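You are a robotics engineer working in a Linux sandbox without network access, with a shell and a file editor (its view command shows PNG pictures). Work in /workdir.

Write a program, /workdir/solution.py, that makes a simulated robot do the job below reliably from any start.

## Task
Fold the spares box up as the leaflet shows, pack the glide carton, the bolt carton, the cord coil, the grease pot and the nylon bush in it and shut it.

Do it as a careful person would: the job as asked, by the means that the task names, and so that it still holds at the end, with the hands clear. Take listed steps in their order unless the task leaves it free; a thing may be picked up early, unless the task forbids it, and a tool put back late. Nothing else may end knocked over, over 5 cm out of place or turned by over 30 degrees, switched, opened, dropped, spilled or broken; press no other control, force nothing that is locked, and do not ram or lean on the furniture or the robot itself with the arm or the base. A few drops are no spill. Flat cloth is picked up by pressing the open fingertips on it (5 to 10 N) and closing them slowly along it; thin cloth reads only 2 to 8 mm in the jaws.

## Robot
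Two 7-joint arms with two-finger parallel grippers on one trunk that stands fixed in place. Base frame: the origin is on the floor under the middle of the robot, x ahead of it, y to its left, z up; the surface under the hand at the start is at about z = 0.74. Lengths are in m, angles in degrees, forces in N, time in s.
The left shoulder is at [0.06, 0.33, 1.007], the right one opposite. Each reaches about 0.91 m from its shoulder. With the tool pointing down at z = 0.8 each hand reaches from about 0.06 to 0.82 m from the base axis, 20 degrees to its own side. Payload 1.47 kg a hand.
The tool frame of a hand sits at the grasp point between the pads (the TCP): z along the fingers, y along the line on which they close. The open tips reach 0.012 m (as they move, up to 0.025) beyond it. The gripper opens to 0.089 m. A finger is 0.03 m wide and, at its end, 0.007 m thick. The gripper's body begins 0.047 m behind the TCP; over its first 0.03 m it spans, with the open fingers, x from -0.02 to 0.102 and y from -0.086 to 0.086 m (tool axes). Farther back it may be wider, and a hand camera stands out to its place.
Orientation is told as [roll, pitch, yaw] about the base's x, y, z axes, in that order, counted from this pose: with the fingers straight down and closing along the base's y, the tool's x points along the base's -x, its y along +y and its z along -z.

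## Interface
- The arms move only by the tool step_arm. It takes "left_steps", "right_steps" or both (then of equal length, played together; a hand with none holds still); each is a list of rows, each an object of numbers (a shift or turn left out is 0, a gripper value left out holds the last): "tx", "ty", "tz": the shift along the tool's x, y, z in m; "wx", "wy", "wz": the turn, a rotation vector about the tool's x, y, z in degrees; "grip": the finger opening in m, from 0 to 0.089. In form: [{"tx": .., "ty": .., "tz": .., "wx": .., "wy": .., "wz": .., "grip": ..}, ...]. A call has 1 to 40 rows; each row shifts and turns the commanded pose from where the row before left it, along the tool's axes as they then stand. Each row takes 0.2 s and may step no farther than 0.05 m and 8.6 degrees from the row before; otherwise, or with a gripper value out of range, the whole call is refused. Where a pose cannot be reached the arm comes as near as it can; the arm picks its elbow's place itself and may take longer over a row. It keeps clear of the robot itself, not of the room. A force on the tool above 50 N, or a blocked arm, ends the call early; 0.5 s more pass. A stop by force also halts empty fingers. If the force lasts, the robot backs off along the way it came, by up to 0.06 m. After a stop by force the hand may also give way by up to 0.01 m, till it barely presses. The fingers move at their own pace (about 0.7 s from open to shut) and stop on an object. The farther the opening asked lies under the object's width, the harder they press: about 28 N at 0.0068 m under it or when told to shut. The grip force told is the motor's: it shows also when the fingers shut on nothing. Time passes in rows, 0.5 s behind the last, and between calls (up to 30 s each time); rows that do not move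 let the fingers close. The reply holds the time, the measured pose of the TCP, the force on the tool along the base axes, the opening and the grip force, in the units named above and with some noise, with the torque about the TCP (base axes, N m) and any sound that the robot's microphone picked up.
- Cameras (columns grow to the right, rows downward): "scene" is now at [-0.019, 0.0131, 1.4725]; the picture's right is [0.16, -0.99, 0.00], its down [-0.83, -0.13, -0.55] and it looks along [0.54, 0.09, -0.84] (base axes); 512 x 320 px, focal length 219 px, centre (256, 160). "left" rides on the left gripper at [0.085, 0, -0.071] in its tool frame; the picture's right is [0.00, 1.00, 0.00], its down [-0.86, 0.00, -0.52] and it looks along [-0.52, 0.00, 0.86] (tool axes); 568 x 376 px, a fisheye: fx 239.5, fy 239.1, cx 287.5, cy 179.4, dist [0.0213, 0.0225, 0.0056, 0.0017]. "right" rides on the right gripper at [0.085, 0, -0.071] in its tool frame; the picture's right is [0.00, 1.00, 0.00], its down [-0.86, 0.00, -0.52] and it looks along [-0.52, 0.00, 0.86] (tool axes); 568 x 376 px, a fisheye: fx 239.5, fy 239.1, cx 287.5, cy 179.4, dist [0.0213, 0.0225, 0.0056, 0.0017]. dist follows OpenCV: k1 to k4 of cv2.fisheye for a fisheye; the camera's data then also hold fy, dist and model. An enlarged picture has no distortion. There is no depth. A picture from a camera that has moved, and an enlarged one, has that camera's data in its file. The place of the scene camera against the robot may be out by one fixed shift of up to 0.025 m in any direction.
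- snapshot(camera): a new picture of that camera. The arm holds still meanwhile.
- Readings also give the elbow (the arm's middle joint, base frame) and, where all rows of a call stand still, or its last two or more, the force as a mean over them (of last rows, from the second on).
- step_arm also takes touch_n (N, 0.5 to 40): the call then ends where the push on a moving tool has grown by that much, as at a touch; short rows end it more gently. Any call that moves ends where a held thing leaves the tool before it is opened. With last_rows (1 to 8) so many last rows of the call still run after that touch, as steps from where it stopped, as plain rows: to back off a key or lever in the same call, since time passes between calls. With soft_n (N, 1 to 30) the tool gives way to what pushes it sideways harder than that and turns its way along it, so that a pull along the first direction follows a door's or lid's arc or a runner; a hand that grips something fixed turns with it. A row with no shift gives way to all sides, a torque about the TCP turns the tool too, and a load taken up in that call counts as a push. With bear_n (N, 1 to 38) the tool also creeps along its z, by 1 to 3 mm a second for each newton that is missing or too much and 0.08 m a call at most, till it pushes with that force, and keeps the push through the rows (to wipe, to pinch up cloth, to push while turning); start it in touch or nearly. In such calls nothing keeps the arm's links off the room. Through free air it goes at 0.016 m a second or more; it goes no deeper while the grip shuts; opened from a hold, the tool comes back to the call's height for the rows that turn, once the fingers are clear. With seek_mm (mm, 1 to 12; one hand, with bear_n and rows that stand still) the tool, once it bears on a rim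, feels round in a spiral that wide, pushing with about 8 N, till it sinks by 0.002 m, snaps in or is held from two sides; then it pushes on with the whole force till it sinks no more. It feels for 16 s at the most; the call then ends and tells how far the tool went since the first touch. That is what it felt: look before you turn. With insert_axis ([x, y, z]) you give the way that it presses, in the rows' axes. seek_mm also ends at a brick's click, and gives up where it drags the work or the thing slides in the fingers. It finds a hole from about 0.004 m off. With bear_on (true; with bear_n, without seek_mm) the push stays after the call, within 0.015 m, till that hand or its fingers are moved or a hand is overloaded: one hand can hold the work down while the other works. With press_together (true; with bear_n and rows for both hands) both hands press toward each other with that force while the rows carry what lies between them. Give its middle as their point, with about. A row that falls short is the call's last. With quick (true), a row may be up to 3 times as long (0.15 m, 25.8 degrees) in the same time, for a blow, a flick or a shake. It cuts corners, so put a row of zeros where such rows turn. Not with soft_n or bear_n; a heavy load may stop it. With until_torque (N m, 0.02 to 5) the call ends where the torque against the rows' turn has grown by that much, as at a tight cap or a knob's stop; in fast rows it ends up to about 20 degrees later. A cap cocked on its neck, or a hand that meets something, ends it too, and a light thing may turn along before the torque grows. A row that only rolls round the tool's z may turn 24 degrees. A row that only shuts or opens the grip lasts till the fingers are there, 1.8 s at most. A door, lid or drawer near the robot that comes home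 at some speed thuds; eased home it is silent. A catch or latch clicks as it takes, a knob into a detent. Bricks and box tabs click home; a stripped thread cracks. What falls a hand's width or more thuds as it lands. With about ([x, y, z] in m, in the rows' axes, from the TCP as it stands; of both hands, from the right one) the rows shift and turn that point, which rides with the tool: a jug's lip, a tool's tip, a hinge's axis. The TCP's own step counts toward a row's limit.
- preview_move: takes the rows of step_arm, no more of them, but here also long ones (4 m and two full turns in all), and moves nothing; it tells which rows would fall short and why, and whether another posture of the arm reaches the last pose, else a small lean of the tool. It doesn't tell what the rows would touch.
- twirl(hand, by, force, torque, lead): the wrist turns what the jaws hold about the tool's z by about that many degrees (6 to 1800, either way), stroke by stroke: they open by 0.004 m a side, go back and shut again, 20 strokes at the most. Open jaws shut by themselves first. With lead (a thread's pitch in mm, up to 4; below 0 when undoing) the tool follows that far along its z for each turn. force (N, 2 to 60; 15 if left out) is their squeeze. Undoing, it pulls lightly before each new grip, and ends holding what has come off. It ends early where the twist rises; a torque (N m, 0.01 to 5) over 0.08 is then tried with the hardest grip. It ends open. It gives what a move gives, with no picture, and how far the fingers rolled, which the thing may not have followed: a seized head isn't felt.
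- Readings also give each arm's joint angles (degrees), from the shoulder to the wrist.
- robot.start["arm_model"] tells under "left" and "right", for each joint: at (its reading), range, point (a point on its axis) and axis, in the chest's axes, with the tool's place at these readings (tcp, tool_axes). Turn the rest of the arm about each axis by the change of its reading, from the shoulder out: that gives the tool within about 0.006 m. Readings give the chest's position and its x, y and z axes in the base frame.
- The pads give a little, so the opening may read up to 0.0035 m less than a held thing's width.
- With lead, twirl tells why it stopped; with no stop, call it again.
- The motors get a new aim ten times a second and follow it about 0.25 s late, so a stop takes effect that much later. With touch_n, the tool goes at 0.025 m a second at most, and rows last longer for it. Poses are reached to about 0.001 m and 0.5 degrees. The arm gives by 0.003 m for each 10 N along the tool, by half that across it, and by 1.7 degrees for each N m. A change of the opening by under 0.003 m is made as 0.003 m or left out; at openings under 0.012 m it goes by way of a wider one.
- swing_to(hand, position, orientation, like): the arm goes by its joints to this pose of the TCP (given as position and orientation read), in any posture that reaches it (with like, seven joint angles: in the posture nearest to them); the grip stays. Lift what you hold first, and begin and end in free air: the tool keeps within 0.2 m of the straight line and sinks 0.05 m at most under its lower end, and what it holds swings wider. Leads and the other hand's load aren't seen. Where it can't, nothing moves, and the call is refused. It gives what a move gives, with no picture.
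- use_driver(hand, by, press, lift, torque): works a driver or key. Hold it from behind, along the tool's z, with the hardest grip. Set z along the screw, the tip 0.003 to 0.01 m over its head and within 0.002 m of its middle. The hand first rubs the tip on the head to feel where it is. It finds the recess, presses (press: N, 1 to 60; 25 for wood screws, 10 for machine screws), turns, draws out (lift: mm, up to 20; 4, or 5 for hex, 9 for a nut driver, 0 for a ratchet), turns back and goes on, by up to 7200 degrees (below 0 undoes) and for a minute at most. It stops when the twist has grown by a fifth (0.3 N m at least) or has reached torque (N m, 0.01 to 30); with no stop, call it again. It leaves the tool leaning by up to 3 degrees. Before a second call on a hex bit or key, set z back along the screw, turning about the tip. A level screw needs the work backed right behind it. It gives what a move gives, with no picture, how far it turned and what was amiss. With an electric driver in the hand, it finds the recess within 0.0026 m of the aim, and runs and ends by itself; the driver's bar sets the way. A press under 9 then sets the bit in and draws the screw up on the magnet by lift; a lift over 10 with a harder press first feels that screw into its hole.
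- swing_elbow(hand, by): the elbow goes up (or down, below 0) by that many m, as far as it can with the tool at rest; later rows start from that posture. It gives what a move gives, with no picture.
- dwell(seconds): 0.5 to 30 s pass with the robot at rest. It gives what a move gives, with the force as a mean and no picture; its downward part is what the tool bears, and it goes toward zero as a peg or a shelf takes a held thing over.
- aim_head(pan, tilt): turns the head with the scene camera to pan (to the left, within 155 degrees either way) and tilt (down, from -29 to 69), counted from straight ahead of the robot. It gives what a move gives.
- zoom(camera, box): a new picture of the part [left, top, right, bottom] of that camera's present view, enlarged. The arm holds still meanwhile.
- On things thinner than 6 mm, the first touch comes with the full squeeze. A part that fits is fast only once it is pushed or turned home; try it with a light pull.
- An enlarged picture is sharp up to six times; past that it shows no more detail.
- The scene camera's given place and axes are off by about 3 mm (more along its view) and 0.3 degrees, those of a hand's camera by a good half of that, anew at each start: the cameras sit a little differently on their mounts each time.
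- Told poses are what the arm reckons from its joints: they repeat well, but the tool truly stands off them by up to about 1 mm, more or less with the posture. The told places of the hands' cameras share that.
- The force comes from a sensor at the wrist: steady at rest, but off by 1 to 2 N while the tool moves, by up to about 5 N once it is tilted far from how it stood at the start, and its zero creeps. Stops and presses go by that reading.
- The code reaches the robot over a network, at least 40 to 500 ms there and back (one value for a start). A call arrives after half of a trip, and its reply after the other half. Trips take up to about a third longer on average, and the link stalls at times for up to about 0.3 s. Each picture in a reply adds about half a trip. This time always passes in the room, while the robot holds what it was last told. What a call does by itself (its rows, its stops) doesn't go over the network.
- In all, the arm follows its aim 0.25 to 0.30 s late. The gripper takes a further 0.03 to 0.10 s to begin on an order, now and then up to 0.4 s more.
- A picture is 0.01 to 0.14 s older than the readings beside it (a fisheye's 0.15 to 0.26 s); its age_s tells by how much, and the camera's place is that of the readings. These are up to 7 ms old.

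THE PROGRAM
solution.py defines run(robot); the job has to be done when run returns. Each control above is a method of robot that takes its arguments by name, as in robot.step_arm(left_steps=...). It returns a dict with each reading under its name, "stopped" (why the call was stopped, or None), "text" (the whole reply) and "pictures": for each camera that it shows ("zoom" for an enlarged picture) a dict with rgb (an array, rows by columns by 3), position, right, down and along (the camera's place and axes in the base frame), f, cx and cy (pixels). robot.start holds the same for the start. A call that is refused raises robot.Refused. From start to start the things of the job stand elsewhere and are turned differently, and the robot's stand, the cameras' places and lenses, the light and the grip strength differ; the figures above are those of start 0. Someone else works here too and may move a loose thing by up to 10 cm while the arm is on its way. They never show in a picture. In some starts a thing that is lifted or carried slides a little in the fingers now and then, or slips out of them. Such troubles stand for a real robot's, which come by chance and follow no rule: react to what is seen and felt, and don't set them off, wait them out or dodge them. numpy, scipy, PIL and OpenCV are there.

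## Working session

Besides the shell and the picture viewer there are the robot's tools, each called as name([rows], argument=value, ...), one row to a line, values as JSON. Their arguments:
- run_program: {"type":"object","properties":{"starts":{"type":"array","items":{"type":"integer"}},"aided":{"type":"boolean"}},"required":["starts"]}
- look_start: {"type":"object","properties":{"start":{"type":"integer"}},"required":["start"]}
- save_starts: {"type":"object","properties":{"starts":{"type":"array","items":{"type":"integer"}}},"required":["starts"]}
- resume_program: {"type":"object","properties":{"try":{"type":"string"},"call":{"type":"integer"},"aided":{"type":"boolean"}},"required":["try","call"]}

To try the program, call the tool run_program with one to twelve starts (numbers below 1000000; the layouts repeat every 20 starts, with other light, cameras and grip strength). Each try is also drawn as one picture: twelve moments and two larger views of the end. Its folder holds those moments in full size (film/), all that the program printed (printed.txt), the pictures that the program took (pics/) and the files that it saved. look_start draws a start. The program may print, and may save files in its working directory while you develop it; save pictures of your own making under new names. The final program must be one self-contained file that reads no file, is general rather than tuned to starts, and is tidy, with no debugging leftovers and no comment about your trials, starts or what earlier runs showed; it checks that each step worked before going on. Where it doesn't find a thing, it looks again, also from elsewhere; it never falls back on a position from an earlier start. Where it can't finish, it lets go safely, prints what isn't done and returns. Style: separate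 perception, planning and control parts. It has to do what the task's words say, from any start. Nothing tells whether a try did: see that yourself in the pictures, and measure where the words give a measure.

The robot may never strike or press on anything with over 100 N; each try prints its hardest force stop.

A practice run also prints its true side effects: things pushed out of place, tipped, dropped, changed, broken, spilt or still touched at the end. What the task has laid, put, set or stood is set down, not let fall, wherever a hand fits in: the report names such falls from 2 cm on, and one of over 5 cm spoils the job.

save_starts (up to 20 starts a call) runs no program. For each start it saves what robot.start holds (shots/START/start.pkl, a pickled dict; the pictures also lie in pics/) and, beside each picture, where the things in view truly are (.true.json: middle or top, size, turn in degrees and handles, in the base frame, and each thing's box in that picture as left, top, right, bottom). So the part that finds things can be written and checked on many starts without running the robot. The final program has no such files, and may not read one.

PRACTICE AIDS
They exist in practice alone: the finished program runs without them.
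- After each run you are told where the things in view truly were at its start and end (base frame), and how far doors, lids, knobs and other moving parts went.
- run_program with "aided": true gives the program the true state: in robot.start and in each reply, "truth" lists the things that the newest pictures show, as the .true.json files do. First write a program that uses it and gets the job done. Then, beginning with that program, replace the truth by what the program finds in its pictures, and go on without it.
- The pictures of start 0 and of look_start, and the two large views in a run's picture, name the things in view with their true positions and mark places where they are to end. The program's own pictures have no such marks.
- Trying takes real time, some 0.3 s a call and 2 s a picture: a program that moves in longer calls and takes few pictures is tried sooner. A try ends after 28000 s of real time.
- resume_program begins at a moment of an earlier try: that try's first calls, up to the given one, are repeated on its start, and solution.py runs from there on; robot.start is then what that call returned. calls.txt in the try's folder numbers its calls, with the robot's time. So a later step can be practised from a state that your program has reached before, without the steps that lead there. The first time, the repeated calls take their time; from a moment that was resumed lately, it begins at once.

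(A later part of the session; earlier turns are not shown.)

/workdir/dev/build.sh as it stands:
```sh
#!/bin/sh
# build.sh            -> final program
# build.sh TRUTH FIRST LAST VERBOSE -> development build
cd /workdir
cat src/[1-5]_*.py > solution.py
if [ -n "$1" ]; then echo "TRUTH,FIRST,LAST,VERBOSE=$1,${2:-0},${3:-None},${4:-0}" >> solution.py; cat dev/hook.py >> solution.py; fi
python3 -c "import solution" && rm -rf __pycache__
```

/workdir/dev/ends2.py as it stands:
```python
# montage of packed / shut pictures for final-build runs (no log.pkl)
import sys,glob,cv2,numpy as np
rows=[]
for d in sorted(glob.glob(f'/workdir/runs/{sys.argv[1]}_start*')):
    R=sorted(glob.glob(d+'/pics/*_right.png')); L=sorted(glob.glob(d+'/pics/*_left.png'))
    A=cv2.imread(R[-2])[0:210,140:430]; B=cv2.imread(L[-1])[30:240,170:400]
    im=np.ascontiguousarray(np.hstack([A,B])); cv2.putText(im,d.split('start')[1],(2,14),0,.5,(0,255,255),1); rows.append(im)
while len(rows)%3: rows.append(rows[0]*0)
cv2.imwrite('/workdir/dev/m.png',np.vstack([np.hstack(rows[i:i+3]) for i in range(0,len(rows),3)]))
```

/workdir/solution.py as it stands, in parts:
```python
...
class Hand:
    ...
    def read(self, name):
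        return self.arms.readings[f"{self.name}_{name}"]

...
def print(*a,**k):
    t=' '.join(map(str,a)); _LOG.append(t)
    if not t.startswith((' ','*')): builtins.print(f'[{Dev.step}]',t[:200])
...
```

```bash
cd /workdir && grep -h -i "Trying again\|Stopped" runs/05[0-9]_*/printed.txt runs/067_*/printed.txt | sed 's/^\[[^]]*\] //' | cut -c1-90 | sort | uniq -c | sort -rn | head -20; sh dev/build.sh 0 0 None 2 && timeout 500 python3 dev/dry.py 2>&1 | tail -5; sh dev/build.sh && python3 -m pyflakes solution.py; awk 'length>100' solution.py | wc -l; wc -l solution.py; rm -rf dev/src_077; cp -r src dev/src_077; cp solution.py dev/solution_077.py
```

```text
     34 Trying again: the grease pot is not where it was.
     11 Trying again: the nylon bush is not where it was.
     11 Trying again: something is in the way of the cord coil.
      2 Trying again: the double wall is not shut between the fingers.
      2 Trying again: the cord coil is not where it was.
      2 Trying again: the bolt carton is not where it was.
      2 Stopped: the grease pot could not be packed.
      1 Trying again: the grease pot has slipped out.
      1 Stopped: the nylon bush could not be packed.
      1 Stopped: the glide carton could not be packed.
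      1 Stopped: still not done after 4 tries.
[roll and lock the front wall] Trying again: the front has not come up with the fingers.
[shut the lid] The box is folded, packed and shut.
[shut the lid] robot time 887.4000000000507 calls 348 pics 55 real 63
dry clock 887
0
1831 solution.py
python3.13: No module named pyflakes
```

```bash
cd /workdir && grep -c -i "Trying again\|Stopped" runs/05[0-9]_*/printed.txt runs/067_*/printed.txt | grep -v ":0" | tr '\n' ' '; grep -l "slipped out" runs/*/printed.txt; python3 - <<'E'
import ast,sys
src=open('/workdir/solution.py').read(); t=ast.parse(src)
names={n.id for n in ast.walk(t) if isinstance(n,ast.Name) and isinstance(n.ctx,ast.Load)}|{n.attr for n in ast.walk(t) if isinstance(n,ast.Attribute)}
defs=[n.name for n in ast.walk(t) if isinstance(n,(ast.FunctionDef,ast.ClassDef))]+[x.id for n in t.body if isinstance(n,ast.Assign) for x in ast.walk(n) if isinstance(x,ast.Name) and isinstance(x.ctx,ast.Store)]
print('unused',[d for d in defs if d not in names and not d.startswith('__')])
E
```

```text
runs/051_start1/printed.txt:1 runs/051_start10/printed.txt:1 runs/051_start11/printed.txt:14 runs/051_start2/printed.txt:4 runs/051_start5/printed.txt:12 runs/051_start8/printed.txt:10 runs/056_start10/printed.txt:1 runs/056_start8/printed.txt:1 runs/057_start4/printed.txt:18 runs/058_start114/printed.txt:1 runs/058_start119/printed.txt:1 runs/058_start221/printed.txt:1 runs/059_start309/printed.txt:1 runs/067_start1000/printed.txt:1 runs/067_start413/printed.txt:1 runs/057_start4/printed.txt
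runs/063_start305/printed.txt
runs/064_start305/printed.txt
runs/065_start305/printed.txt
runs/066_start305/printed.txt
unused ['run']
```

run_program(starts=[2001,2002,2003,2004,2005,2006,2007,2008,2010,2011,2020,2029])

```text
start 2001: the program ran to its end; ended at 1156 s after 420 calls; force stops 0; side effects: none; picture: runs/077_start2001/film.png
truly, at the start (base frame, m): spares box middle [0.47, 0.198, 0.741], turned -77.0 degrees; glide carton middle [0.499, -0.052, 0.759], turned -95.0 degrees; spares box inside top [0.472, 0.199, 0.743], turned -77.0 degrees; bolt carton middle [0.491, -0.144, 0.759], turned -95.0 degrees; cord coil middle [0.58, -0.105, 0.758], turned -95.0 degrees; grease pot middle [0.415, -0.044, 0.759], turned -95.0 degrees; nylon bush middle [0.406, -0.133, 0.759], turned -95.0 degrees; spares box left side middle [0.445, 0.306, 0.741], turned to 0.0 degrees (shut 90.0, open 0.0); spares board middle [0.495, -0.097, 0.744], turned -95.0 degrees; spares box left back ear middle [0.54, 0.328, 0.741], turned to 0.0 degrees (shut 90.0, open 0.0); spares box back wall middle [0.566, 0.221, 0.741], turned to -0.0 degrees (shut 90.0, open 0.0); spares box left front ear middle [0.348, 0.283, 0.741], turned to -0.0 degrees (shut 90.0, open 0.0); spares box front wall middle [0.375, 0.176, 0.741], turned to -0.0 degrees (shut 90.0, open 0.0); spares box wall top middle [0.348, 0.169, 0.741], turned to -0.0 degrees (shut 90.0, open 0.0); spares box right side middle [0.496, 0.091, 0.741], turned to 0.0 degrees (shut 90.0, open 0.0); spares box inner wall middle [0.322, 0.163, 0.741], turned to -0.0 degrees (shut 90.0, open 0.0)
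truly, at the end (base frame, m): spares box middle [0.418, 0.183, 0.741], turned -90.0 degrees; spares board middle [0.495, -0.097, 0.744], turned -95.0 degrees; spares box right lid wing middle [0.422, 0.103, 0.774], turned to 96.1 degrees (shut 90.0, open 0.0); spares box left lid wing middle [0.421, 0.264, 0.774], turned to 94.8 degrees (shut 90.0, open 0.0); spares box right side middle [0.419, 0.097, 0.766], turned to 90.9 degrees (shut 90.0, open 0.0); spares box left side middle [0.417, 0.27, 0.766], turned to 89.1 degrees (shut 90.0, open 0.0); spares box lid middle [0.425, 0.183, 0.792], turned to 90.7 degrees (shut 90.0, open 0.0); spares box wall top middle [0.347, 0.183, 0.79], turned to 89.0 degrees (shut 90.0, open 0.0); spares box lid flap middle [0.355, 0.183, 0.774], turned to 88.7 degrees (shut 90.0, open 0.0); spares box inner wall middle [0.351, 0.183, 0.766], turned to 90.2 degrees (shut 90.0, open 0.0); spares box front wall middle [0.344, 0.183, 0.766], turned to 89.4 degrees (shut 90.0, open 0.0); spares box back wall middle [0.493, 0.184, 0.766], turned to 87.6 degrees (shut 90.0, open 0.0); cloth tub middle [0.739, 0.624, 0.78], turned -90.0 degrees
truly, parts that move: spares box left side turns from 90 (shut) to 0 (open) degrees: 0 at the start, 0 to 131.2 on the way, 89.1 at the end; spares box left back ear turns from 90 (shut) to 0 (open) degrees: 0 at the start, 0 to 165.1 on the way, 92.2 at the end; spares box back wall turns from 90 (shut) to 0 (open) degrees: -0 at the start, -1 to 90.8 on the way, 87.6 at the end; spares box left front ear turns from 90 (shut) to 0 (open) degrees: -0 at the start, -0 to 158.1 on the way, 89.6 at the end; spares box front wall turns from 90 (shut) to 0 (open) degrees: -0 at the start, -0.4 to 91.4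 on the way, 89.4 at the end; spares box wall top turns from 90 (shut) to 0 (open) degrees: -0 at the start, -0 to 97.5 on the way, 89 at the end; spares box right side turns from 90 (shut) to 0 (open) degrees: 0 at the start, 0 to 131.4 on the way, 90.9 at the end; spares box inner wall turns from 90 (shut) to 0 (open) degrees: -0 at the start, -0 to 108.4 on the way, 90.2 at the end
The box is folded, packed and shut.

start 2002: the program ran to its end; ended at 1133 s after 440 calls; force stops 0; side effects: none; picture: runs/077_start2002/film.png
truly, at the start (base frame, m): spares box middle [0.48, 0.196, 0.741], turned -101.0 degrees; glide carton middle [0.487, -0.05, 0.759], turned -84.0 degrees; spares box inside top [0.482, 0.196, 0.743], turned -101.0 degrees; bolt carton middle [0.497, -0.143, 0.759], turned -84.0 degrees; cord coil middle [0.576, -0.086, 0.758], turned -84.0 degrees; grease pot middle [0.402, -0.06, 0.759], turned -84.0 degrees; nylon bush middle [0.412, -0.149, 0.759], turned -84.0 degrees; spares box left back ear middle [0.598, 0.286, 0.741], turned to 0.0 degrees (shut 90.0, open 0.0); spares box back wall middle [0.577, 0.177, 0.741], turned to -0.0 degrees (shut 90.0, open 0.0); spares box left lid wing middle [0.69, 0.257, 0.741], turned to 0.0 degrees (shut 90.0, open 0.0); spares box lid middle [0.668, 0.159, 0.741], turned to 0.0 degrees (shut 90.0, open 0.0); spares board middle [0.491, -0.095, 0.744], turned -84.0 degrees; spares box left side middle [0.502, 0.305, 0.741], turned to 0.0 degrees (shut 90.0, open 0.0); spares box lid flap middle [0.755, 0.142, 0.741], turned to 0.0 degrees (shut 90.0, open 0.0); spares box right back ear middle [0.555, 0.069, 0.741], turned to 0.0 degrees (shut 90.0, open 0.0);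 spares box right lid wing middle [0.651, 0.06, 0.741], turned to 0.0 degrees (shut 90.0, open 0.0)
truly, at the end (base frame, m): spares box middle [0.419, 0.183, 0.741], turned -89.0 degrees; spares board middle [0.491, -0.095, 0.744], turned -84.0 degrees; spares box left lid wing middle [0.422, 0.263, 0.774], turned to 95.8 degrees (shut 90.0, open 0.0); spares box right lid wing middle [0.424, 0.102, 0.774], turned to 93.0 degrees (shut 90.0, open 0.0); spares box left side middle [0.418, 0.269, 0.766], turned to 89.2 degrees (shut 90.0, open 0.0); spares box right side middle [0.42, 0.096, 0.766], turned to 90.8 degrees (shut 90.0, open 0.0); spares box lid middle [0.426, 0.183, 0.792], turned to 90.7 degrees (shut 90.0, open 0.0); spares box wall top middle [0.348, 0.182, 0.79], turned to 89.5 degrees (shut 90.0, open 0.0); spares box lid flap middle [0.356, 0.182, 0.774], turned to 88.6 degrees (shut 90.0, open 0.0); spares box inner wall middle [0.352, 0.182, 0.766], turned to 89.7 degrees (shut 90.0, open 0.0); spares box back wall middle [0.494, 0.184, 0.766], turned to 87.4 degrees (shut 90.0, open 0.0); spares box front wall middle [0.345, 0.182, 0.766], turned to 89.4 degrees (shut 90.0, open 0.0); cloth tub middle [0.739, 0.624, 0.78], turned -90.0 degrees
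truly, parts that move: spares box left back ear turns from 90 (shut) to 0 (open) degrees: 0 at the start, 0 to 163.7 on the way, 91.1 at the end; spares box back wall turns from 90 (shut) to 0 (open) degrees: -0 at the start, -1.2 to 90.7 on the way, 87.4 at the end; spares box left lid wing turns from 90 (shut) to 0 (open) degrees: 0 at the start, 0 to 160.3 on the way, 95.8 at the end; spares box lid turns from 90 (shut) to 0 (open) degrees: 0 at the start, -0.2 to 90.7 on the way, 90.7 at the end; spares box left side turns from 90 (shut) to 0 (open) degrees: 0 at the start, 0 to 133.4 on the way, 89.2 at the end; spares box lid flap turns from 90 (shut) to 0 (open) degrees: 0 at the start, 0 to 102.5 on the way, 88.6 at the end; spares box right back ear turns from 90 (shut) to 0 (open) degrees: 0 at the start, 0 to 161.4 on the way, 91.6 at the end; spares box right lid wing turns from 90 (shut) to 0 (open) degrees: 0 at the start, 0 to 156 on the way, 93 at the end
Trying again: the cord coil is not where it was.
The box is folded, packed and shut.

start 2003: the program ran to its end; ended at 1121 s after 432 calls; force stops 0; side effects: none; picture: runs/077_start2003/film.png
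truly, at the start (base frame, m): spares box middle [0.476, 0.17, 0.741], turned -92.0 degrees; glide carton middle [0.482, -0.054, 0.759], turned -95.0 degrees; spares box inside top [0.478, 0.17, 0.743], turned -92.0 degrees; bolt carton middle [0.474, -0.147, 0.759], turned -95.0 degrees; cord coil middle [0.562, -0.106, 0.758], turned -95.0 degrees; grease pot middle [0.397, -0.047, 0.759], turned -95.0 degrees; nylon bush middle [0.389, -0.136, 0.759], turned -95.0 degrees; spares box front wall middle [0.378, 0.174, 0.741], turned to -0.0 degrees (shut 90.0, open 0.0); spares board middle [0.478, -0.099, 0.744], turned -95.0 degrees; spares box wall top middle [0.351, 0.175, 0.741], turned to -0.0 degrees (shut 90.0, open 0.0); spares box left front ear middle [0.38, 0.284, 0.741], turned to -0.0 degrees (shut 90.0, open 0.0); spares box inner wall middle [0.324, 0.175, 0.741], turned to 0.0 degrees (shut 90.0, open 0.0); spares box left side middle [0.48, 0.281, 0.741], turned to 0.0 degrees (shut 90.0, open 0.0); spares box right front ear middle [0.373, 0.063, 0.741], turned to -0.0 degrees (shut 90.0, open 0.0); spares box right side middle [0.472, 0.06, 0.741], turned to 0.0 degrees (shut 90.0, open 0.0); spares box back wall middle [0.574, 0.167, 0.741], turned to -0.0 degrees (shut 90.0, open 0.0)
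truly, at the end (base frame, m): spares box middle [0.417, 0.184, 0.741], turned -90.0 degrees; spares board middle [0.478, -0.099, 0.744], turned -95.0 degrees; spares box right lid wing middle [0.421, 0.104, 0.774], turned to 94.8 degrees (shut 90.0, open 0.0); spares box left lid wing middle [0.42, 0.265, 0.774], turned to 93.1 degrees (shut 90.0, open 0.0); spares box right side middle [0.418, 0.098, 0.766], turned to 90.9 degrees (shut 90.0, open 0.0); spares box left side middle [0.416, 0.271, 0.766], turned to 89.1 degrees (shut 90.0, open 0.0); spares box lid middle [0.424, 0.184, 0.792], turned to 90.0 degrees (shut 90.0, open 0.0); spares box wall top middle [0.346, 0.184, 0.79], turned to 89.3 degrees (shut 90.0, open 0.0); spares box lid flap middle [0.354, 0.184, 0.776], turned to 89.3 degrees (shut 90.0, open 0.0); spares box inner wall middle [0.35, 0.184, 0.766], turned to 89.8 degrees (shut 90.0, open 0.0); spares box back wall middle [0.492, 0.185, 0.766], turned to 87.6 degrees (shut 90.0, open 0.0); spares box front wall middle [0.343, 0.184, 0.766], turned to 89.4 degrees (shut 90.0, open 0.0); cloth tub middle [0.739, 0.624, 0.78], turned -90.0 degrees
truly, parts that move: spares box front wall turns from 90 (shut) to 0 (open) degrees: -0 at the start, -0 to 91.5 on the way, 89.4 at the end; spares box wall top turns from 90 (shut) to 0 (open) degrees: -0 at the start, -0 to 96.8 on the way, 89.3 at the end; spares box left front ear turns from 90 (shut) to 0 (open) degrees: -0 at the start, -0 to 158.4 on the way, 89.6 at the end; spares box inner wall turns from 90 (shut) to 0 (open) degrees: 0 at the start, 0 to 108.7 on the way, 89.8 at the end; spares box left side turns from 90 (shut) to 0 (open) degrees: 0 at the start, 0 to 130.2 on the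 way, 89.1 at the end; spares box right front ear turns from 90 (shut) to 0 (open) degrees: -0 at the start, -0 to 166 on the way, 89.6 at the end; spares box right side turns from 90 (shut) to 0 (open) degrees: 0 at the start, 0 to 130.3 on the way, 90.9 at the end; spares box back wall turns from 90 (shut) to 0 (open) degrees: -0 at the start, -1.1 to 90.7 on the way, 87.6 at the end
The box is folded, packed and shut.

start 2004: the program ran to its end; ended at 1141 s after 424 calls; force stops 0; side effects: none; picture: runs/077_start2004/film.png
truly, at the start (base frame, m): spares box middle [0.482, 0.2, 0.741], turned -108.0 degrees; glide carton middle [0.485, -0.057, 0.759], turned -86.0 degrees; spares box inside top [0.483, 0.199, 0.743], turned -108.0 degrees; bolt carton middle [0.492, -0.15, 0.759], turned -86.0 degrees; cord coil middle [0.573, -0.096, 0.758], turned -86.0 degrees; grease pot middle [0.401, -0.063, 0.759], turned -86.0 degrees; nylon bush middle [0.407, -0.153, 0.759], turned -86.0 degrees; spares box right side middle [0.448, 0.095, 0.741], turned to 0.0 degrees (shut 90.0, open 0.0); spares box right front ear middle [0.353, 0.125, 0.741], turned to -0.0 degrees (shut 90.0, open 0.0); spares box front wall middle [0.388, 0.23, 0.741], turned to -0.0 degrees (shut 90.0, open 0.0); spares box wall top middle [0.362, 0.238, 0.741], turned to -0.0 degrees (shut 90.0, open 0.0); spares box right back ear middle [0.541, 0.065, 0.741], turned to 0.0 degrees (shut 90.0, open 0.0); spares box back wall middle [0.575, 0.17, 0.741], turned to -0.0 degrees (shut 90.0, open 0.0); spares box inner wall middle [0.336, 0.246, 0.741], turned to 0.0 degrees (shut 90.0, open 0.0); spares box left side middle [0.515, 0.305, 0.741], turned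 to 0.0 degrees (shut 90.0, open 0.0); spares box left front ear middle [0.42, 0.336, 0.741], turned to -0.0 degrees (shut 90.0, open 0.0)
truly, at the end (base frame, m): spares box middle [0.418, 0.181, 0.741], turned -90.0 degrees; spares board middle [0.489, -0.102, 0.744], turned -86.0 degrees; spares box left lid wing middle [0.421, 0.261, 0.774], turned to 95.8 degrees (shut 90.0, open 0.0); spares box right lid wing middle [0.421, 0.1, 0.774], turned to 94.6 degrees (shut 90.0, open 0.0); spares box left side middle [0.417, 0.268, 0.766], turned to 89.2 degrees (shut 90.0, open 0.0); spares box right side middle [0.418, 0.095, 0.766], turned to 90.9 degrees (shut 90.0, open 0.0); spares box lid middle [0.425, 0.181, 0.792], turned to 90.2 degrees (shut 90.0, open 0.0); spares box wall top middle [0.347, 0.18, 0.79], turned to 89.4 degrees (shut 90.0, open 0.0); spares box lid flap middle [0.355, 0.181, 0.776], turned to 89.0 degrees (shut 90.0, open 0.0); spares box inner wall middle [0.35, 0.18, 0.766], turned to 89.7 degrees (shut 90.0, open 0.0); spares box front wall middle [0.343, 0.18, 0.766], turned to 89.4 degrees (shut 90.0, open 0.0); spares box back wall middle [0.493, 0.181, 0.766], turned to 87.4 degrees (shut 90.0, open 0.0); cloth tub middle [0.739, 0.624, 0.78], turned -90.0 degrees
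truly, parts that move: spares box right side turns from 90 (shut) to 0 (open) degrees: 0 at the start, 0 to 131.3 on the way, 90.9 at the end; spares box right front ear turns from 90 (shut) to 0 (open) degrees: -0 at the start, -0 to 161.5 on the way, 89.6 at the end; spares box front wall turns from 90 (shut) to 0 (open) degrees: -0 at the start, -0 to 91.4 on the way, 89.4 at the end; spares box wall top turns from 90 (shut) to 0 (open) degrees: -0 at the start, -0 to 97.4 on the way, 89.4 at the end; spares box right back ear turns from 90 (shut) to 0 (open) degrees: 0 at the start, 0 to 165.7 on the way, 92.1 at the end; spares box back wall turns from 90 (shut) to 0 (open) degrees: -0 at the start, -1.1 to 90.7 on the way, 87.4 at the end; spares box inner wall turns from 90 (shut) to 0 (open) degrees: 0 at the start, 0 to 108.2 on the way, 89.7 at the end; spares box left side turns from 90 (shut) to 0 (open) degrees: 0 at the start, 0 to 131.6 on the way, 89.2 at the end
The box is folded, packed and shut.

start 2005: the program ran to its end; ended at 1075 s after 427 calls; force stops 0; side effects: none; picture: runs/077_start2005/film.png
truly, at the start (base frame, m): spares box middle [0.538, 0.222, 0.741], turned -77.0 degrees; glide carton middle [0.475, -0.054, 0.759], turned -95.0 degrees; spares box inside top [0.54, 0.222, 0.743], turned -77.0 degrees; bolt carton middle [0.467, -0.146, 0.759], turned -95.0 degrees; cord coil middle [0.556, -0.105, 0.758], turned -95.0 degrees; grease pot middle [0.39, -0.047, 0.759], turned -95.0 degrees; nylon bush middle [0.383, -0.136, 0.759], turned -95.0 degrees; spares board middle [0.471, -0.098, 0.744], turned -95.0 degrees; spares box right front ear middle [0.465, 0.092, 0.741], turned to -0.0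 degrees (shut 90.0, open 0.0); spares box wall top middle [0.416, 0.194, 0.741], turned to -0.0 degrees (shut 90.0, open 0.0); spares box front wall middle [0.443, 0.2, 0.741], turned to -0.0 degrees (shut 90.0, open 0.0); spares box inner wall middle [0.39, 0.188, 0.741], turned to 0.0 degrees (shut 90.0, open 0.0); spares box left front ear middle [0.417, 0.308, 0.741], turned to -0.0 degrees (shut 90.0, open 0.0); spares box right side middle [0.563, 0.114, 0.741], turned to 0.0 degrees (shut 90.0, open 0.0); spares box left side middle [0.514, 0.33, 0.741], turned to 0.0 degrees (shut 90.0, open 0.0); spares box back wall middle [0.634, 0.244, 0.741], turned to -0.0 degrees (shut 90.0, open 0.0)
truly, at the end (base frame, m): spares box middle [0.417, 0.183, 0.741], turned -89.0 degrees; spares box inside top [0.419, 0.183, 0.743], turned -89.0 degrees; spares board middle [0.471, -0.098, 0.744], turned -95.0 degrees; spares box left lid wing middle [0.419, 0.264, 0.774], turned to 94.6 degrees (shut 90.0, open 0.0); spares box right lid wing middle [0.422, 0.103, 0.774], turned to 95.4 degrees (shut 90.0, open 0.0); spares box left side middle [0.416, 0.27, 0.766], turned to 89.2 degrees (shut 90.0, open 0.0); spares box right side middle [0.418, 0.097, 0.766], turned to 91.0 degrees (shut 90.0, open 0.0); spares box lid middle [0.424, 0.183, 0.792], turned to 90.6 degrees (shut 90.0, open 0.0); spares box wall top middle [0.346, 0.182, 0.79], turned to 89.3 degrees (shut 90.0, open 0.0); spares box lid flap middle [0.354, 0.182, 0.774], turned to 88.7 degrees (shut 90.0, open 0.0); spares box inner wall middle [0.35, 0.182, 0.766], turned to 89.8 degrees (shut 90.0, open 0.0); spares box front wall middle [0.343, 0.182, 0.766], turned to 89.4 degrees (shut 90.0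, open 0.0); spares box back wall middle [0.492, 0.184, 0.766], turned to 87.6 degrees (shut 90.0, open 0.0); cloth tub middle [0.739, 0.624, 0.78], turned -90.0 degrees
truly, parts that move: spares box right front ear turns from 90 (shut) to 0 (open) degrees: -0 at the start, -0 to 159.2 on the way, 89.6 at the end; spares box wall top turns from 90 (shut) to 0 (open) degrees: -0 at the start, -0 to 97.4 on the way, 89.3 at the end; spares box front wall turns from 90 (shut) to 0 (open) degrees: -0 at the start, -0 to 91.4 on the way, 89.4 at the end; spares box inner wall turns from 90 (shut) to 0 (open) degrees: 0 at the start, 0 to 108.4 on the way, 89.8 at the end; spares box left front ear turns from 90 (shut) to 0 (open) degrees: -0 at the start, -0 to 158.1 on the way, 89.6 at the end; spares box right side turns from 90 (shut) to 0 (open) degrees: 0 at the start, 0 to 130.2 on the way, 91 at the end; spares box left side turns from 90 (shut) to 0 (open) degrees: 0 at the start, 0 to 132.4 on the way, 89.2 at the end; spares box back wall turns from 90 (shut) to 0 (open) degrees: -0 at the start, -1.2 to 90.8 on the way, 87.6 at the end
The box is folded, packed and shut.

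start 2006: the program ran to its end; ended at 1194 s after 428 calls; force stops 0; side effects: none; picture: runs/077_start2006/film.png
truly, at the start (base frame, m): spares box middle [0.507, 0.187, 0.741], turned -76.0 degrees; glide carton middle [0.497, -0.055, 0.759], turned -85.0 degrees; spares box inside top [0.508, 0.188, 0.743], turned -76.0 degrees; bolt carton middle [0.505, -0.148, 0.759], turned -85.0 degrees; cord coil middle [0.585, -0.092, 0.758], turned -85.0 degrees; grease pot middle [0.412, -0.062, 0.759], turned -85.0 degrees; nylon bush middle [0.42, -0.152, 0.759], turned -85.0 degrees; spares board middle [0.501, -0.1, 0.744], turned -85.0 degrees; spares box front wall middle [0.411, 0.163, 0.741], turned to -0.0 degrees (shut 90.0, open 0.0); spares box wall top middle [0.385, 0.156, 0.741], turned to -0.0 degrees (shut 90.0, open 0.0); spares box left front ear middle [0.382, 0.27, 0.741], turned to -0.0 degrees (shut 90.0, open 0.0); spares box inner wall middle [0.359, 0.149, 0.741], turned to 0.0 degrees (shut 90.0, open 0.0); spares box left side middle [0.479, 0.295, 0.741], turned to 0.0 degrees (shut 90.0, open 0.0); spares box right front ear middle [0.437, 0.055, 0.741], turned to -0.0 degrees (shut 90.0, open 0.0); spares box right side middle [0.534, 0.08, 0.741], turned to 0.0 degrees (shut 90.0, open 0.0); spares box back wall middle [0.602, 0.212, 0.741], turned to -0.0 degrees (shut 90.0, open 0.0)
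truly, at the end (base frame, m): spares box middle [0.419, 0.18, 0.741], turned -89.0 degrees; spares box inside top [0.421, 0.18, 0.743], turned -89.0 degrees; spares board middle [0.501, -0.1, 0.744], turned -85.0 degrees; spares box left lid wing middle [0.422, 0.261, 0.773], turned to 94.6 degrees (shut 90.0, open 0.0); spares box right lid wing middle [0.423, 0.099, 0.773], turned to 93.5 degrees (shut 90.0, open 0.0); spares box left side middle [0.418, 0.267, 0.766], turned to 89.2 degrees (shut 90.0, open 0.0); spares box right side middle [0.42, 0.094, 0.766], turned to 90.8 degrees (shut 90.0, open 0.0); spares box lid middle [0.426, 0.18, 0.792], turned to 90.5 degrees (shut 90.0, open 0.0); spares box wall top middle [0.348, 0.179, 0.79], turned to 89.0 degrees (shut 90.0, open 0.0); spares box lid flap middle [0.356, 0.18, 0.774], turned to 88.9 degrees (shut 90.0, open 0.0); spares box inner wall middle [0.352, 0.18, 0.766], turned to 90.1 degrees (shut 90.0, open 0.0); spares box back wall middle [0.494, 0.181, 0.766], turned to 87.8 degrees (shut 90.0, open 0.0); spares box front wall middle [0.345, 0.179, 0.766], turned to 89.4 degrees (shut 90.0, open 0.0); yellow duster middle [0.628, 0.628, 0.765], its own corners [[0.732, 0.667, 0.745], [0.68, 0.583, 0.769], [0.573, 0.566, 0.779], [0.573, 0.695, 0.801]], 21% lying open; cloth tub middle [0.739, 0.624, 0.78], turned -90.0 degrees
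truly, parts that move: spares box front wall turns from 90 (shut) to 0 (open) degrees: -0 at the start, -0 to 91 on the way, 89.4 at the end; spares box wall top turns from 90 (shut) to 0 (open) degrees: -0 at the start, -0 to 97.3 on the way, 89 at the end; spares box left front ear turns from 90 (shut) to 0 (open) degrees: -0 at the start, -0 to 163.1 on the way, 89.6 at the end; spares box inner wall turns from 90 (shut) to 0 (open) degrees: 0 at the start, 0 to 108.3 on the way, 90.1 at the end; spares box left side turns from 90 (shut) to 0 (open) degrees: 0 at the start, 0 to 131.5 on the way, 89.2 at the end; spares box right front ear turns from 90 (shut) to 0 (open) degrees: -0 at the start, -0 to 163.1 on the way, 89.6 at the end; spares box right side turns from 90 (shut) to 0 (open) degrees: 0 at the start, 0 to 128.4 on the way, 90.8 at the end; spares box back wall turns from 90 (shut) to 0 (open) degrees: -0 at the start, -1.1 to 90.8 on the way, 87.8 at the end
The box is folded, packed and shut.

start 2007: the program ran to its end; ended at 1118 s after 448 calls; force stops 0; side effects: none; picture: runs/077_start2007/film.png
truly, at the start (base frame, m): spares box middle [0.565, 0.206, 0.741], turned -107.0 degrees; glide carton middle [0.462, -0.057, 0.759], turned -83.0 degrees; spares box inside top [0.567, 0.205, 0.743], turned -107.0 degrees; bolt carton middle [0.474, -0.149, 0.759], turned -83.0 degrees; cord coil middle [0.552, -0.091, 0.758], turned -83.0 degrees; grease pot middle [0.378, -0.068, 0.759], turned -83.0 degrees; nylon bush middle [0.389, -0.157, 0.759], turned -83.0 degrees; spares box front wall middle [0.471, 0.235, 0.741], turned to -0.0 degrees (shut 90.0, open 0.0); spares box wall top middle [0.445, 0.243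, 0.741], turned to -0.0 degrees (shut 90.0, open 0.0); spares box inner wall middle [0.419, 0.251, 0.741], turned to 0.0 degrees (shut 90.0, open 0.0); spares board middle [0.468, -0.102, 0.744], turned -83.0 degrees; spares box right front ear middle [0.437, 0.13, 0.741], turned to -0.0 degrees (shut 90.0, open 0.0); spares box right side middle [0.532, 0.1, 0.741], turned to 0.0 degrees (shut 90.0, open 0.0); spares box left front ear middle [0.503, 0.341, 0.741], turned to -0.0 degrees (shut 90.0, open 0.0); spares box left side middle [0.598, 0.311, 0.741], turned to 0.0 degrees (shut 90.0, open 0.0); spares box back wall middle [0.659, 0.176, 0.741], turned to -0.0 degrees (shut 90.0, open 0.0)
truly, at the end (base frame, m): spares box middle [0.417, 0.183, 0.741], turned -89.0 degrees; spares box inside top [0.418, 0.183, 0.743], turned -89.0 degrees; spares board middle [0.468, -0.102, 0.744], turned -83.0 degrees; spares box right lid wing middle [0.422, 0.102, 0.773], turned to 93.9 degrees (shut 90.0, open 0.0); spares box left lid wing middle [0.419, 0.263, 0.773], turned to 96.8 degrees (shut 90.0, open 0.0); spares box left side middle [0.415, 0.27, 0.766], turned to 89.1 degrees (shut 90.0, open 0.0); spares box right side middle [0.418, 0.097, 0.766], turned to 90.9 degrees (shut 90.0, open 0.0); spares box lid middle [0.424, 0.183, 0.791], turned to 91.0 degrees (shut 90.0, open 0.0); spares box wall top middle [0.346, 0.181, 0.79], turned to 89.1 degrees (shut 90.0, open 0.0); spares box lid flap middle [0.354, 0.182, 0.773], turned to 88.4 degrees (shut 90.0, open 0.0); spares box inner wall middle [0.349, 0.182, 0.766], turned to 90.0 degrees (shut 90.0, open 0.0); spares box back wall middle [0.492, 0.184, 0.766], turned to 87.6 degrees (shut 90.0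, open 0.0); spares box front wall middle [0.342, 0.181, 0.766], turned to 89.4 degrees (shut 90.0, open 0.0); cloth tub middle [0.739, 0.624, 0.78], turned -90.0 degrees
truly, parts that move: spares box front wall turns from 90 (shut) to 0 (open) degrees: -0 at the start, -0.1 to 91.4 on the way, 89.4 at the end; spares box wall top turns from 90 (shut) to 0 (open) degrees: -0 at the start, -0 to 96.6 on the way, 89.1 at the end; spares box inner wall turns from 90 (shut) to 0 (open) degrees: 0 at the start, 0 to 108.4 on the way, 90 at the end; spares box right front ear turns from 90 (shut) to 0 (open) degrees: -0 at the start, -0 to 164.8 on the way, 89.6 at the end; spares box right side turns from 90 (shut) to 0 (open) degrees: 0 at the start, 0 to 128.9 on the way, 90.9 at the end; spares box left front ear turns from 90 (shut) to 0 (open) degrees: -0 at the start, -0.1 to 163.3 on the way, 89.6 at the end; spares box left side turns from 90 (shut) to 0 (open) degrees: 0 at the start, 0 to 134.1 on the way, 89.1 at the end; spares box back wall turns from 90 (shut) to 0 (open) degrees: -0 at the start, -1.1 to 90.7 on the way, 87.6 at the end
Trying again: the edge of the left side slipped off the finger.
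The box is folded, packed and shut.

start 2008: the program ran to its end; ended at 1064 s after 430 calls; force stops 0; side effects: none; picture: runs/077_start2008/film.png
truly, at the start (base frame, m): spares box middle [0.452, 0.189, 0.741], turned -102.0 degrees; glide carton middle [0.491, -0.051, 0.759], turned -88.0 degrees; spares box inside top [0.453, 0.189, 0.743], turned -102.0 degrees; bolt carton middle [0.494, -0.144, 0.759], turned -88.0 degrees; cord coil middle [0.577, -0.093, 0.758], turned -88.0 degrees; grease pot middle [0.406, -0.054, 0.759], turned -88.0 degrees; nylon bush middle [0.409, -0.144, 0.759], turned -88.0 degrees; spares board middle [0.492, -0.096, 0.744], turned -88.0 degrees; spares box front wall middle [0.356, 0.209, 0.741], turned to -0.0 degrees (shut 90.0, open 0.0); spares box right side middle [0.429, 0.081, 0.741], turned to 0.0 degrees (shut 90.0, open 0.0); spares box wall top middle [0.329, 0.215, 0.741], turned to -0.0 degrees (shut 90.0, open 0.0); spares box back wall middle [0.548, 0.169, 0.741], turned to -0.0 degrees (shut 90.0, open 0.0); spares box right front ear middle [0.332, 0.101, 0.741], turned to -0.0 degrees (shut 90.0, open 0.0); spares box left side middle [0.474, 0.298, 0.741], turned to 0.0 degrees (shut 90.0, open 0.0); spares box inner wall middle [0.302, 0.22, 0.741], turned to -0.0 degrees (shut 90.0, open 0.0); spares box right back ear middle [0.525, 0.061, 0.741], turned to 0.0 degrees (shut 90.0, open 0.0)
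truly, at the end (base frame, m): spares box middle [0.416, 0.184, 0.741], turned -89.0 degrees; spares board middle [0.492, -0.096, 0.744], turned -88.0 degrees; spares box left lid wing middle [0.418, 0.264, 0.774], turned to 95.3 degrees (shut 90.0, open 0.0); spares box right lid wing middle [0.42, 0.103, 0.774], turned to 93.9 degrees (shut 90.0, open 0.0); spares box left side middle [0.415, 0.271, 0.766], turned to 89.2 degrees (shut 90.0, open 0.0); spares box right side middle [0.417, 0.098, 0.766], turned to 90.9 degrees (shut 90.0, open 0.0); spares box lid middle [0.423, 0.184, 0.792], turned to 90.6 degrees (shut 90.0, open 0.0); spares box wall top middle [0.345, 0.183, 0.79], turned to 89.3 degrees (shut 90.0, open 0.0); spares box lid flap middle [0.353, 0.183, 0.774], turned to 88.8 degrees (shut 90.0, open 0.0); spares box inner wall middle [0.348, 0.183, 0.766], turned to 89.8 degrees (shut 90.0, open 0.0); spares box back wall middle [0.491, 0.185, 0.766], turned to 87.5 degrees (shut 90.0, open 0.0); spares box front wall middle [0.341, 0.183, 0.766], turned to 89.4 degrees (shut 90.0, open 0.0); cloth tub middle [0.739, 0.624, 0.78], turned -90.0 degrees
truly, parts that move: spares box front wall turns from 90 (shut) to 0 (open) degrees: -0 at the start, -0 to 91.4 on the way, 89.4 at the end; spares box right side turns from 90 (shut) to 0 (open) degrees: 0 at the start, 0 to 130.9 on the way, 90.9 at the end; spares box wall top turns from 90 (shut) to 0 (open) degrees: -0 at the start, -0 to 97.4 on the way, 89.3 at the end; spares box back wall turns from 90 (shut) to 0 (open) degrees: -0 at the start, -1 to 90.7 on the way, 87.5 at the end; spares box right front ear turns from 90 (shut) to 0 (open) degrees: -0 at the start, -0 to 160.3 on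 the way, 89.6 at the end; spares box left side turns from 90 (shut) to 0 (open) degrees: 0 at the start, 0 to 131.5 on the way, 89.2 at the end; spares box inner wall turns from 90 (shut) to 0 (open) degrees: -0 at the start, -0 to 109.3 on the way, 89.8 at the end; spares box right back ear turns from 90 (shut) to 0 (open) degrees: 0 at the start, 0 to 163.1 on the way, 92.8 at the end
The box is folded, packed and shut.

start 2010: the program ran to its end; ended at 1146 s after 426 calls; force stops 0; side effects: none; picture: runs/077_start2010/film.png
truly, at the start (base frame, m): spares box middle [0.514, 0.196, 0.741], turned -92.0 degrees; glide carton middle [0.501, -0.052, 0.759], turned -87.0 degrees; spares box inside top [0.516, 0.196, 0.743], turned -92.0 degrees; bolt carton middle [0.506, -0.145, 0.759], turned -87.0 degrees; cord coil middle [0.589, -0.092, 0.758], turned -87.0 degrees; grease pot middle [0.416, -0.057, 0.759], turned -87.0 degrees; nylon bush middle [0.421, -0.147, 0.759], turned -87.0 degrees; spares box front wall middle [0.416, 0.199, 0.741], turned to -0.0 degrees (shut 90.0, open 0.0); spares box left side middle [0.517, 0.307, 0.741], turned to 0.0 degrees (shut 90.0, open 0.0); spares box left front ear middle [0.418, 0.31, 0.741], turned to -0.0 degrees (shut 90.0, open 0.0); spares box wall top middle [0.389, 0.2, 0.741], turned to -0.0 degrees (shut 90.0, open 0.0); spares box inner wall middle [0.362, 0.201, 0.741], turned to 0.0 degrees (shut 90.0, open 0.0); spares box back wall middle [0.613, 0.193, 0.741], turned to -0.0 degrees (shut 90.0, open 0.0); spares box left back ear middle [0.615, 0.304, 0.741], turned to 0.0 degrees (shut 90.0, open 0.0); spares box right side middle [0.511, 0.086, 0.741], turned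 to 0.0 degrees (shut 90.0, open 0.0); spares box right front ear middle [0.411, 0.089, 0.741], turned to -0.0 degrees (shut 90.0, open 0.0)
truly, at the end (base frame, m): spares box middle [0.419, 0.181, 0.741], turned -89.0 degrees; spares box inside top [0.421, 0.181, 0.743], turned -89.0 degrees; spares board middle [0.504, -0.097, 0.744], turned -87.0 degrees; spares box left lid wing middle [0.421, 0.261, 0.773], turned to 96.4 degrees (shut 90.0, open 0.0); spares box right lid wing middle [0.424, 0.1, 0.773], turned to 94.4 degrees (shut 90.0, open 0.0); spares box left side middle [0.417, 0.268, 0.766], turned to 89.2 degrees (shut 90.0, open 0.0); spares box right side middle [0.42, 0.095, 0.766], turned to 90.9 degrees (shut 90.0, open 0.0); spares box lid middle [0.426, 0.181, 0.791], turned to 90.7 degrees (shut 90.0, open 0.0); spares box wall top middle [0.348, 0.18, 0.79], turned to 89.1 degrees (shut 90.0, open 0.0); spares box lid flap middle [0.356, 0.18, 0.774], turned to 88.6 degrees (shut 90.0, open 0.0); spares box inner wall middle [0.352, 0.18, 0.766], turned to 90.0 degrees (shut 90.0, open 0.0); spares box front wall middle [0.345, 0.18, 0.766], turned to 89.4 degrees (shut 90.0, open 0.0); spares box back wall middle [0.494, 0.182, 0.766], turned to 87.6 degrees (shut 90.0, open 0.0); cloth tub middle [0.739, 0.624, 0.78], turned -90.0 degrees
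truly, parts that move: spares box front wall turns from 90 (shut) to 0 (open) degrees: -0 at the start, -0.6 to 91.2 on the way, 89.4 at the end; spares box left side turns from 90 (shut) to 0 (open) degrees: 0 at the start, 0 to 132.9 on the way, 89.2 at the end; spares box left front ear turns from 90 (shut) to 0 (open) degrees: -0 at the start, -0 to 163.4 on the way, 89.6 at the end; spares box wall top turns from 90 (shut) to 0 (open) degrees: -0 at the start, -0 to 97.3 on the way, 89.1 at the end; spares box inner wall turns from 90 (shut) to 0 (open) degrees: 0 at the start, 0 to 108.1 on the way, 90 at the end; spares box back wall turns from 90 (shut) to 0 (open) degrees: -0 at the start, -1.1 to 90.7 on the way, 87.6 at the end; spares box left back ear turns from 90 (shut) to 0 (open) degrees: 0 at the start, 0 to 164.4 on the way, 92.2 at the end; spares box right side turns from 90 (shut) to 0 (open) degrees: 0 at the start, 0 to 128.5 on the way, 90.9 at the end
Trying again: the right hand was stopped: out of reach.
The box is folded, packed and shut.

start 2011: the program ran to its end; ended at 1186 s after 469 calls; force stops 0; side effects: none; picture: runs/077_start2011/film.png
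truly, at the start (base frame, m): spares box middle [0.561, 0.212, 0.741], turned -92.0 degrees; glide carton middle [0.474, -0.06, 0.759], turned -86.0 degrees; spares box inside top [0.563, 0.212, 0.743], turned -92.0 degrees; bolt carton middle [0.481, -0.153, 0.759], turned -86.0 degrees; cord coil middle [0.562, -0.098, 0.758], turned -86.0 degrees; grease pot middle [0.389, -0.066, 0.759], turned -86.0 degrees; nylon bush middle [0.396, -0.156, 0.759], turned -86.0 degrees; spares box front wall middle [0.463, 0.215, 0.741], turned to -0.0 degrees (shut 90.0, open 0.0); spares box wall top middle [0.435, 0.216, 0.741], turned to -0.0 degrees (shut 90.0, open 0.0); spares box inner wall middle [0.408, 0.217, 0.741], turned to 0.0 degrees (shut 90.0, open 0.0); spares box left front ear middle [0.465, 0.326, 0.741], turned to -0.0 degrees (shut 90.0, open 0.0); spares box right front ear middle [0.457, 0.105, 0.741], turned to -0.0 degrees (shut 90.0, open 0.0); spares box left side middle [0.565, 0.322, 0.741], turned to 0.0 degrees (shut 90.0, open 0.0); spares box right side middle [0.557, 0.101, 0.741], turned to 0.0 degrees (shut 90.0, open 0.0); spares box back wall middle [0.659, 0.208, 0.741], turned to -0.0 degrees (shut 90.0, open 0.0); spares box left back ear middle [0.663, 0.318, 0.741], turned to 0.0 degrees (shut 90.0, open 0.0)
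truly, at the end (base frame, m): spares box middle [0.417, 0.187, 0.741], turned -89.0 degrees; spares box inside top [0.419, 0.187, 0.743], turned -89.0 degrees; spares board middle [0.477, -0.105, 0.744], turned -86.0 degrees; spares box left lid wing middle [0.42, 0.267, 0.773], turned to 95.3 degrees (shut 90.0, open 0.0); spares box right lid wing middle [0.422, 0.106, 0.773], turned to 93.1 degrees (shut 90.0, open 0.0); spares box left side middle [0.416, 0.273, 0.766], turned to 89.2 degrees (shut 90.0, open 0.0); spares box right side middle [0.418, 0.1, 0.766], turned to 90.8 degrees (shut 90.0, open 0.0); spares box lid middle [0.424, 0.187, 0.791], turned to 91.0 degrees (shut 90.0, open 0.0); spares box wall top middle [0.346, 0.186, 0.79], turned to 89.3 degrees (shut 90.0, open 0.0); spares box lid flap middle [0.354, 0.186, 0.773], turned to 88.4 degrees (shut 90.0, open 0.0); spares box inner wall middle [0.35, 0.186, 0.766], turned to 89.8 degrees (shut 90.0, open 0.0); spares box back wall middle [0.492, 0.188, 0.766], turned to 87.5 degrees (shut 90.0, open 0.0); spares box front wall middle [0.343, 0.186, 0.766], turned to 89.4 degrees (shut 90.0, open 0.0); cloth tub middle [0.739, 0.624, 0.78], turned -90.0 degrees
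truly, parts that move: spares box front wall turns from 90 (shut) to 0 (open) degrees: -0 at the start, -0.1 to 91.4 on the way, 89.4 at the end; spares box wall top turns from 90 (shut) to 0 (open) degrees: -0 at the start, -0 to 97.1 on the way, 89.3 at the end; spares box inner wall turns from 90 (shut) to 0 (open) degrees: 0 at the start, 0 to 109.3 on the way, 89.8 at the end; spares box left front ear turns from 90 (shut) to 0 (open) degrees: -0 at the start, -0 to 160.4 on the way, 89.6 at the end; spares box right front ear turns from 90 (shut) to 0 (open) degrees: -0 at the start, -0 to 162.7 on the way, 89.6 at the end; spares box left side turns from 90 (shut) to 0 (open) degrees: 0 at the start, 0 to 133.1 on the way, 89.2 at the end; spares box right side turns from 90 (shut) to 0 (open) degrees: 0 at the start, 0 to 129 on the way, 90.8 at the end; spares box back wall turns from 90 (shut) to 0 (open) degrees: -0 at the start, -1.1 to 90.7 on the way, 87.5 at the end
Trying again: the glide carton has slipped out.
The box is folded, packed and shut.

start 2020: the program ran to its end; ended at 1086 s after 422 calls; force stops 0; side effects: none; picture: runs/077_start2020/film.png
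truly, at the start (base frame, m): spares box middle [0.467, 0.154, 0.741], turned -64.0 degrees; glide carton middle [0.457, -0.06, 0.759], turned -84.0 degrees; spares box inside top [0.468, 0.154, 0.743], turned -64.0 degrees; bolt carton middle [0.467, -0.152, 0.759], turned -84.0 degrees; cord coil middle [0.546, -0.095, 0.758], turned -84.0 degrees; grease pot middle [0.373, -0.069, 0.759], turned -84.0 degrees; nylon bush middle [0.382, -0.158, 0.759], turned -84.0 degrees; spares board middle [0.462, -0.104, 0.744], turned -84.0 degrees; spares box front wall middle [0.379, 0.11, 0.741], turned to -0.0 degrees (shut 90.0, open 0.0); spares box wall top middle [0.354, 0.098, 0.741], turned to -0.0 degrees (shut 90.0, open 0.0); spares box inner wall middle [0.33, 0.086, 0.741], turned to -0.0 degrees (shut 90.0, open 0.0); spares box right front ear middle [0.426, 0.01, 0.741], turned to -0.0 degrees (shut 90.0, open 0.0); spares box left front ear middle [0.328, 0.208, 0.741], turned to -0.0 degrees (shut 90.0, open 0.0); spares box left side middle [0.417, 0.253, 0.741], turned to 0.0 degrees (shut 90.0, open 0.0); spares box right side middle [0.516, 0.054, 0.741], turned to 0.0 degrees (shut 90.0, open 0.0); spares box back wall middle [0.555, 0.197, 0.741], turned to -0.0 degrees (shut 90.0, open 0.0)
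truly, at the end (base frame, m): spares box middle [0.419, 0.18, 0.741], turned -89.0 degrees; spares box inside top [0.42, 0.18, 0.743], turned -89.0 degrees; spares board middle [0.462, -0.105, 0.744], turned -84.0 degrees; spares box left lid wing middle [0.421, 0.26, 0.773], turned to 96.6 degrees (shut 90.0, open 0.0); spares box right lid wing middle [0.424, 0.1, 0.773], turned to 94.0 degrees (shut 90.0, open 0.0); spares box left side middle [0.417, 0.267, 0.766], turned to 89.2 degrees (shut 90.0, open 0.0); spares box right side middle [0.42, 0.094, 0.766], turned to 90.9 degrees (shut 90.0, open 0.0); spares box lid middle [0.426, 0.18, 0.791], turned to 91.2 degrees (shut 90.0, open 0.0); spares box wall top middle [0.348, 0.179, 0.79], turned to 89.1 degrees (shut 90.0, open 0.0); spares box lid flap middle [0.356, 0.179, 0.773], turned to 88.3 degrees (shut 90.0, open 0.0); spares box inner wall middle [0.351, 0.179, 0.766], turned to 90.0 degrees (shut 90.0, open 0.0); spares box front wall middle [0.344, 0.179, 0.766], turned to 89.4 degrees (shut 90.0, open 0.0); spares box back wall middle [0.494, 0.182, 0.766], turned to 87.6 degrees (shut 90.0, open 0.0); cloth tub middle [0.739, 0.624, 0.78], turned -90.0 degrees
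truly, parts that move: spares box front wall turns from 90 (shut) to 0 (open) degrees: -0 at the start, -0 to 91.4 on the way, 89.4 at the end; spares box wall top turns from 90 (shut) to 0 (open) degrees: -0 at the start, -0 to 97.2 on the way, 89.1 at the end; spares box inner wall turns from 90 (shut) to 0 (open) degrees: -0 at the start, -0 to 107.9 on the way, 90 at the end; spares box right front ear turns from 90 (shut) to 0 (open) degrees: -0 at the start, -0 to 158.9 on the way, 89.6 at the end; spares box left front ear turns from 90 (shut) to 0 (open) degrees: -0 at the start, -0 to 158.5 on the way, 89.6 at the end; spares box left side turns from 90 (shut) to 0 (open) degrees: 0 at the start, 0 to 132 on the way, 89.2 at the end; spares box right side turns from 90 (shut) to 0 (open) degrees: 0 at the start, 0 to 128.8 on the way, 90.9 at the end; spares box back wall turns from 90 (shut) to 0 (open) degrees: -0 at the start, -1.1 to 90.7 on the way, 87.6 at the end
The box is folded, packed and shut.

start 2029: the program ran to its end; ended at 1108 s after 424 calls; force stops 0; side effects: none; picture: runs/077_start2029/film.png
truly, at the start (base frame, m): spares box middle [0.469, 0.214, 0.741], turned -57.0 degrees; glide carton middle [0.481, -0.049, 0.759], turned -90.0 degrees; spares box inside top [0.471, 0.215, 0.743], turned -57.0 degrees; bolt carton middle [0.481, -0.142, 0.759], turned -90.0 degrees; cord coil middle [0.566, -0.094, 0.758], turned -90.0 degrees; grease pot middle [0.396, -0.048, 0.759], turned -90.0 degrees; nylon bush middle [0.396, -0.138, 0.759], turned -90.0 degrees; spares box left side middle [0.409, 0.307, 0.741], turned to 0.0 degrees (shut 90.0, open 0.0); spares box back wall middle [0.552, 0.267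, 0.741], turned to -0.0 degrees (shut 90.0, open 0.0); spares box left back ear middle [0.491, 0.36, 0.741], turned to 0.0 degrees (shut 90.0, open 0.0); spares box front wall middle [0.387, 0.16, 0.741], turned to -0.0 degrees (shut 90.0, open 0.0); spares box left front ear middle [0.325, 0.252, 0.741], turned to -0.0 degrees (shut 90.0, open 0.0); spares box right side middle [0.529, 0.121, 0.741], turned to 0.0 degrees (shut 90.0, open 0.0); spares box wall top middle [0.364, 0.145, 0.741], turned to -0.0 degrees (shut 90.0, open 0.0); spares box right back ear middle [0.611, 0.174, 0.741], turned to 0.0 degrees (shut 90.0, open 0.0); spares board middle [0.481, -0.094, 0.744], turned -90.0 degrees
truly, at the end (base frame, m): spares box middle [0.416, 0.181, 0.741], turned -90.0 degrees; spares box inside top [0.417, 0.181, 0.743], turned -90.0 degrees; spares board middle [0.481, -0.094, 0.744], turned -90.0 degrees; spares box left lid wing middle [0.418, 0.261, 0.773], turned to 95.6 degrees (shut 90.0, open 0.0); spares box left side middle [0.415, 0.268, 0.766], turned to 89.1 degrees (shut 90.0, open 0.0); spares box right lid wing middle [0.42, 0.1, 0.773], turned to 95.5 degrees (shut 90.0, open 0.0); spares box right side middle [0.416, 0.095, 0.766], turned to 91.0 degrees (shut 90.0, open 0.0); spares box lid middle [0.423, 0.181, 0.791], turned to 90.7 degrees (shut 90.0, open 0.0); spares box wall top middle [0.345, 0.18, 0.79], turned to 89.2 degrees (shut 90.0, open 0.0); spares box lid flap middle [0.353, 0.18, 0.774], turned to 88.7 degrees (shut 90.0, open 0.0); spares box inner wall middle [0.348, 0.18, 0.766], turned to 90.0 degrees (shut 90.0, open 0.0); spares box front wall middle [0.341, 0.18, 0.766], turned to 89.4 degrees (shut 90.0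, open 0.0); spares box back wall middle [0.491, 0.181, 0.766], turned to 87.7 degrees (shut 90.0, open 0.0); cloth tub middle [0.739, 0.624, 0.78], turned -90.0 degrees
truly, parts that move: spares box left side turns from 90 (shut) to 0 (open) degrees: 0 at the start, 0 to 130.5 on the way, 89.1 at the end; spares box back wall turns from 90 (shut) to 0 (open) degrees: -0 at the start, -1.1 to 90.8 on the way, 87.7 at the end; spares box left back ear turns from 90 (shut) to 0 (open) degrees: 0 at the start, 0 to 165.2 on the way, 92.8 at the end; spares box front wall turns from 90 (shut) to 0 (open) degrees: -0 at the start, -0 to 91.4 on the way, 89.4 at the end; spares box left front ear turns from 90 (shut) to 0 (open) degrees: -0 at the start, -0 to 159.3 on the way, 89.6 at the end; spares box right side turns from 90 (shut) to 0 (open) degrees: 0 at the start, 0 to 129.9 on the way, 91 at the end; spares box wall top turns from 90 (shut) to 0 (open) degrees: -0 at the start, -0 to 97.3 on the way, 89.2 at the end; spares box right back ear turns from 90 (shut) to 0 (open) degrees: 0 at the start, 0 to 165 on the way, 94.1 at the end
The box is folded, packed and shut.
```

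```bash
cd /workdir && python3 dev/ends2.py 077
```

```text
(no output)
```

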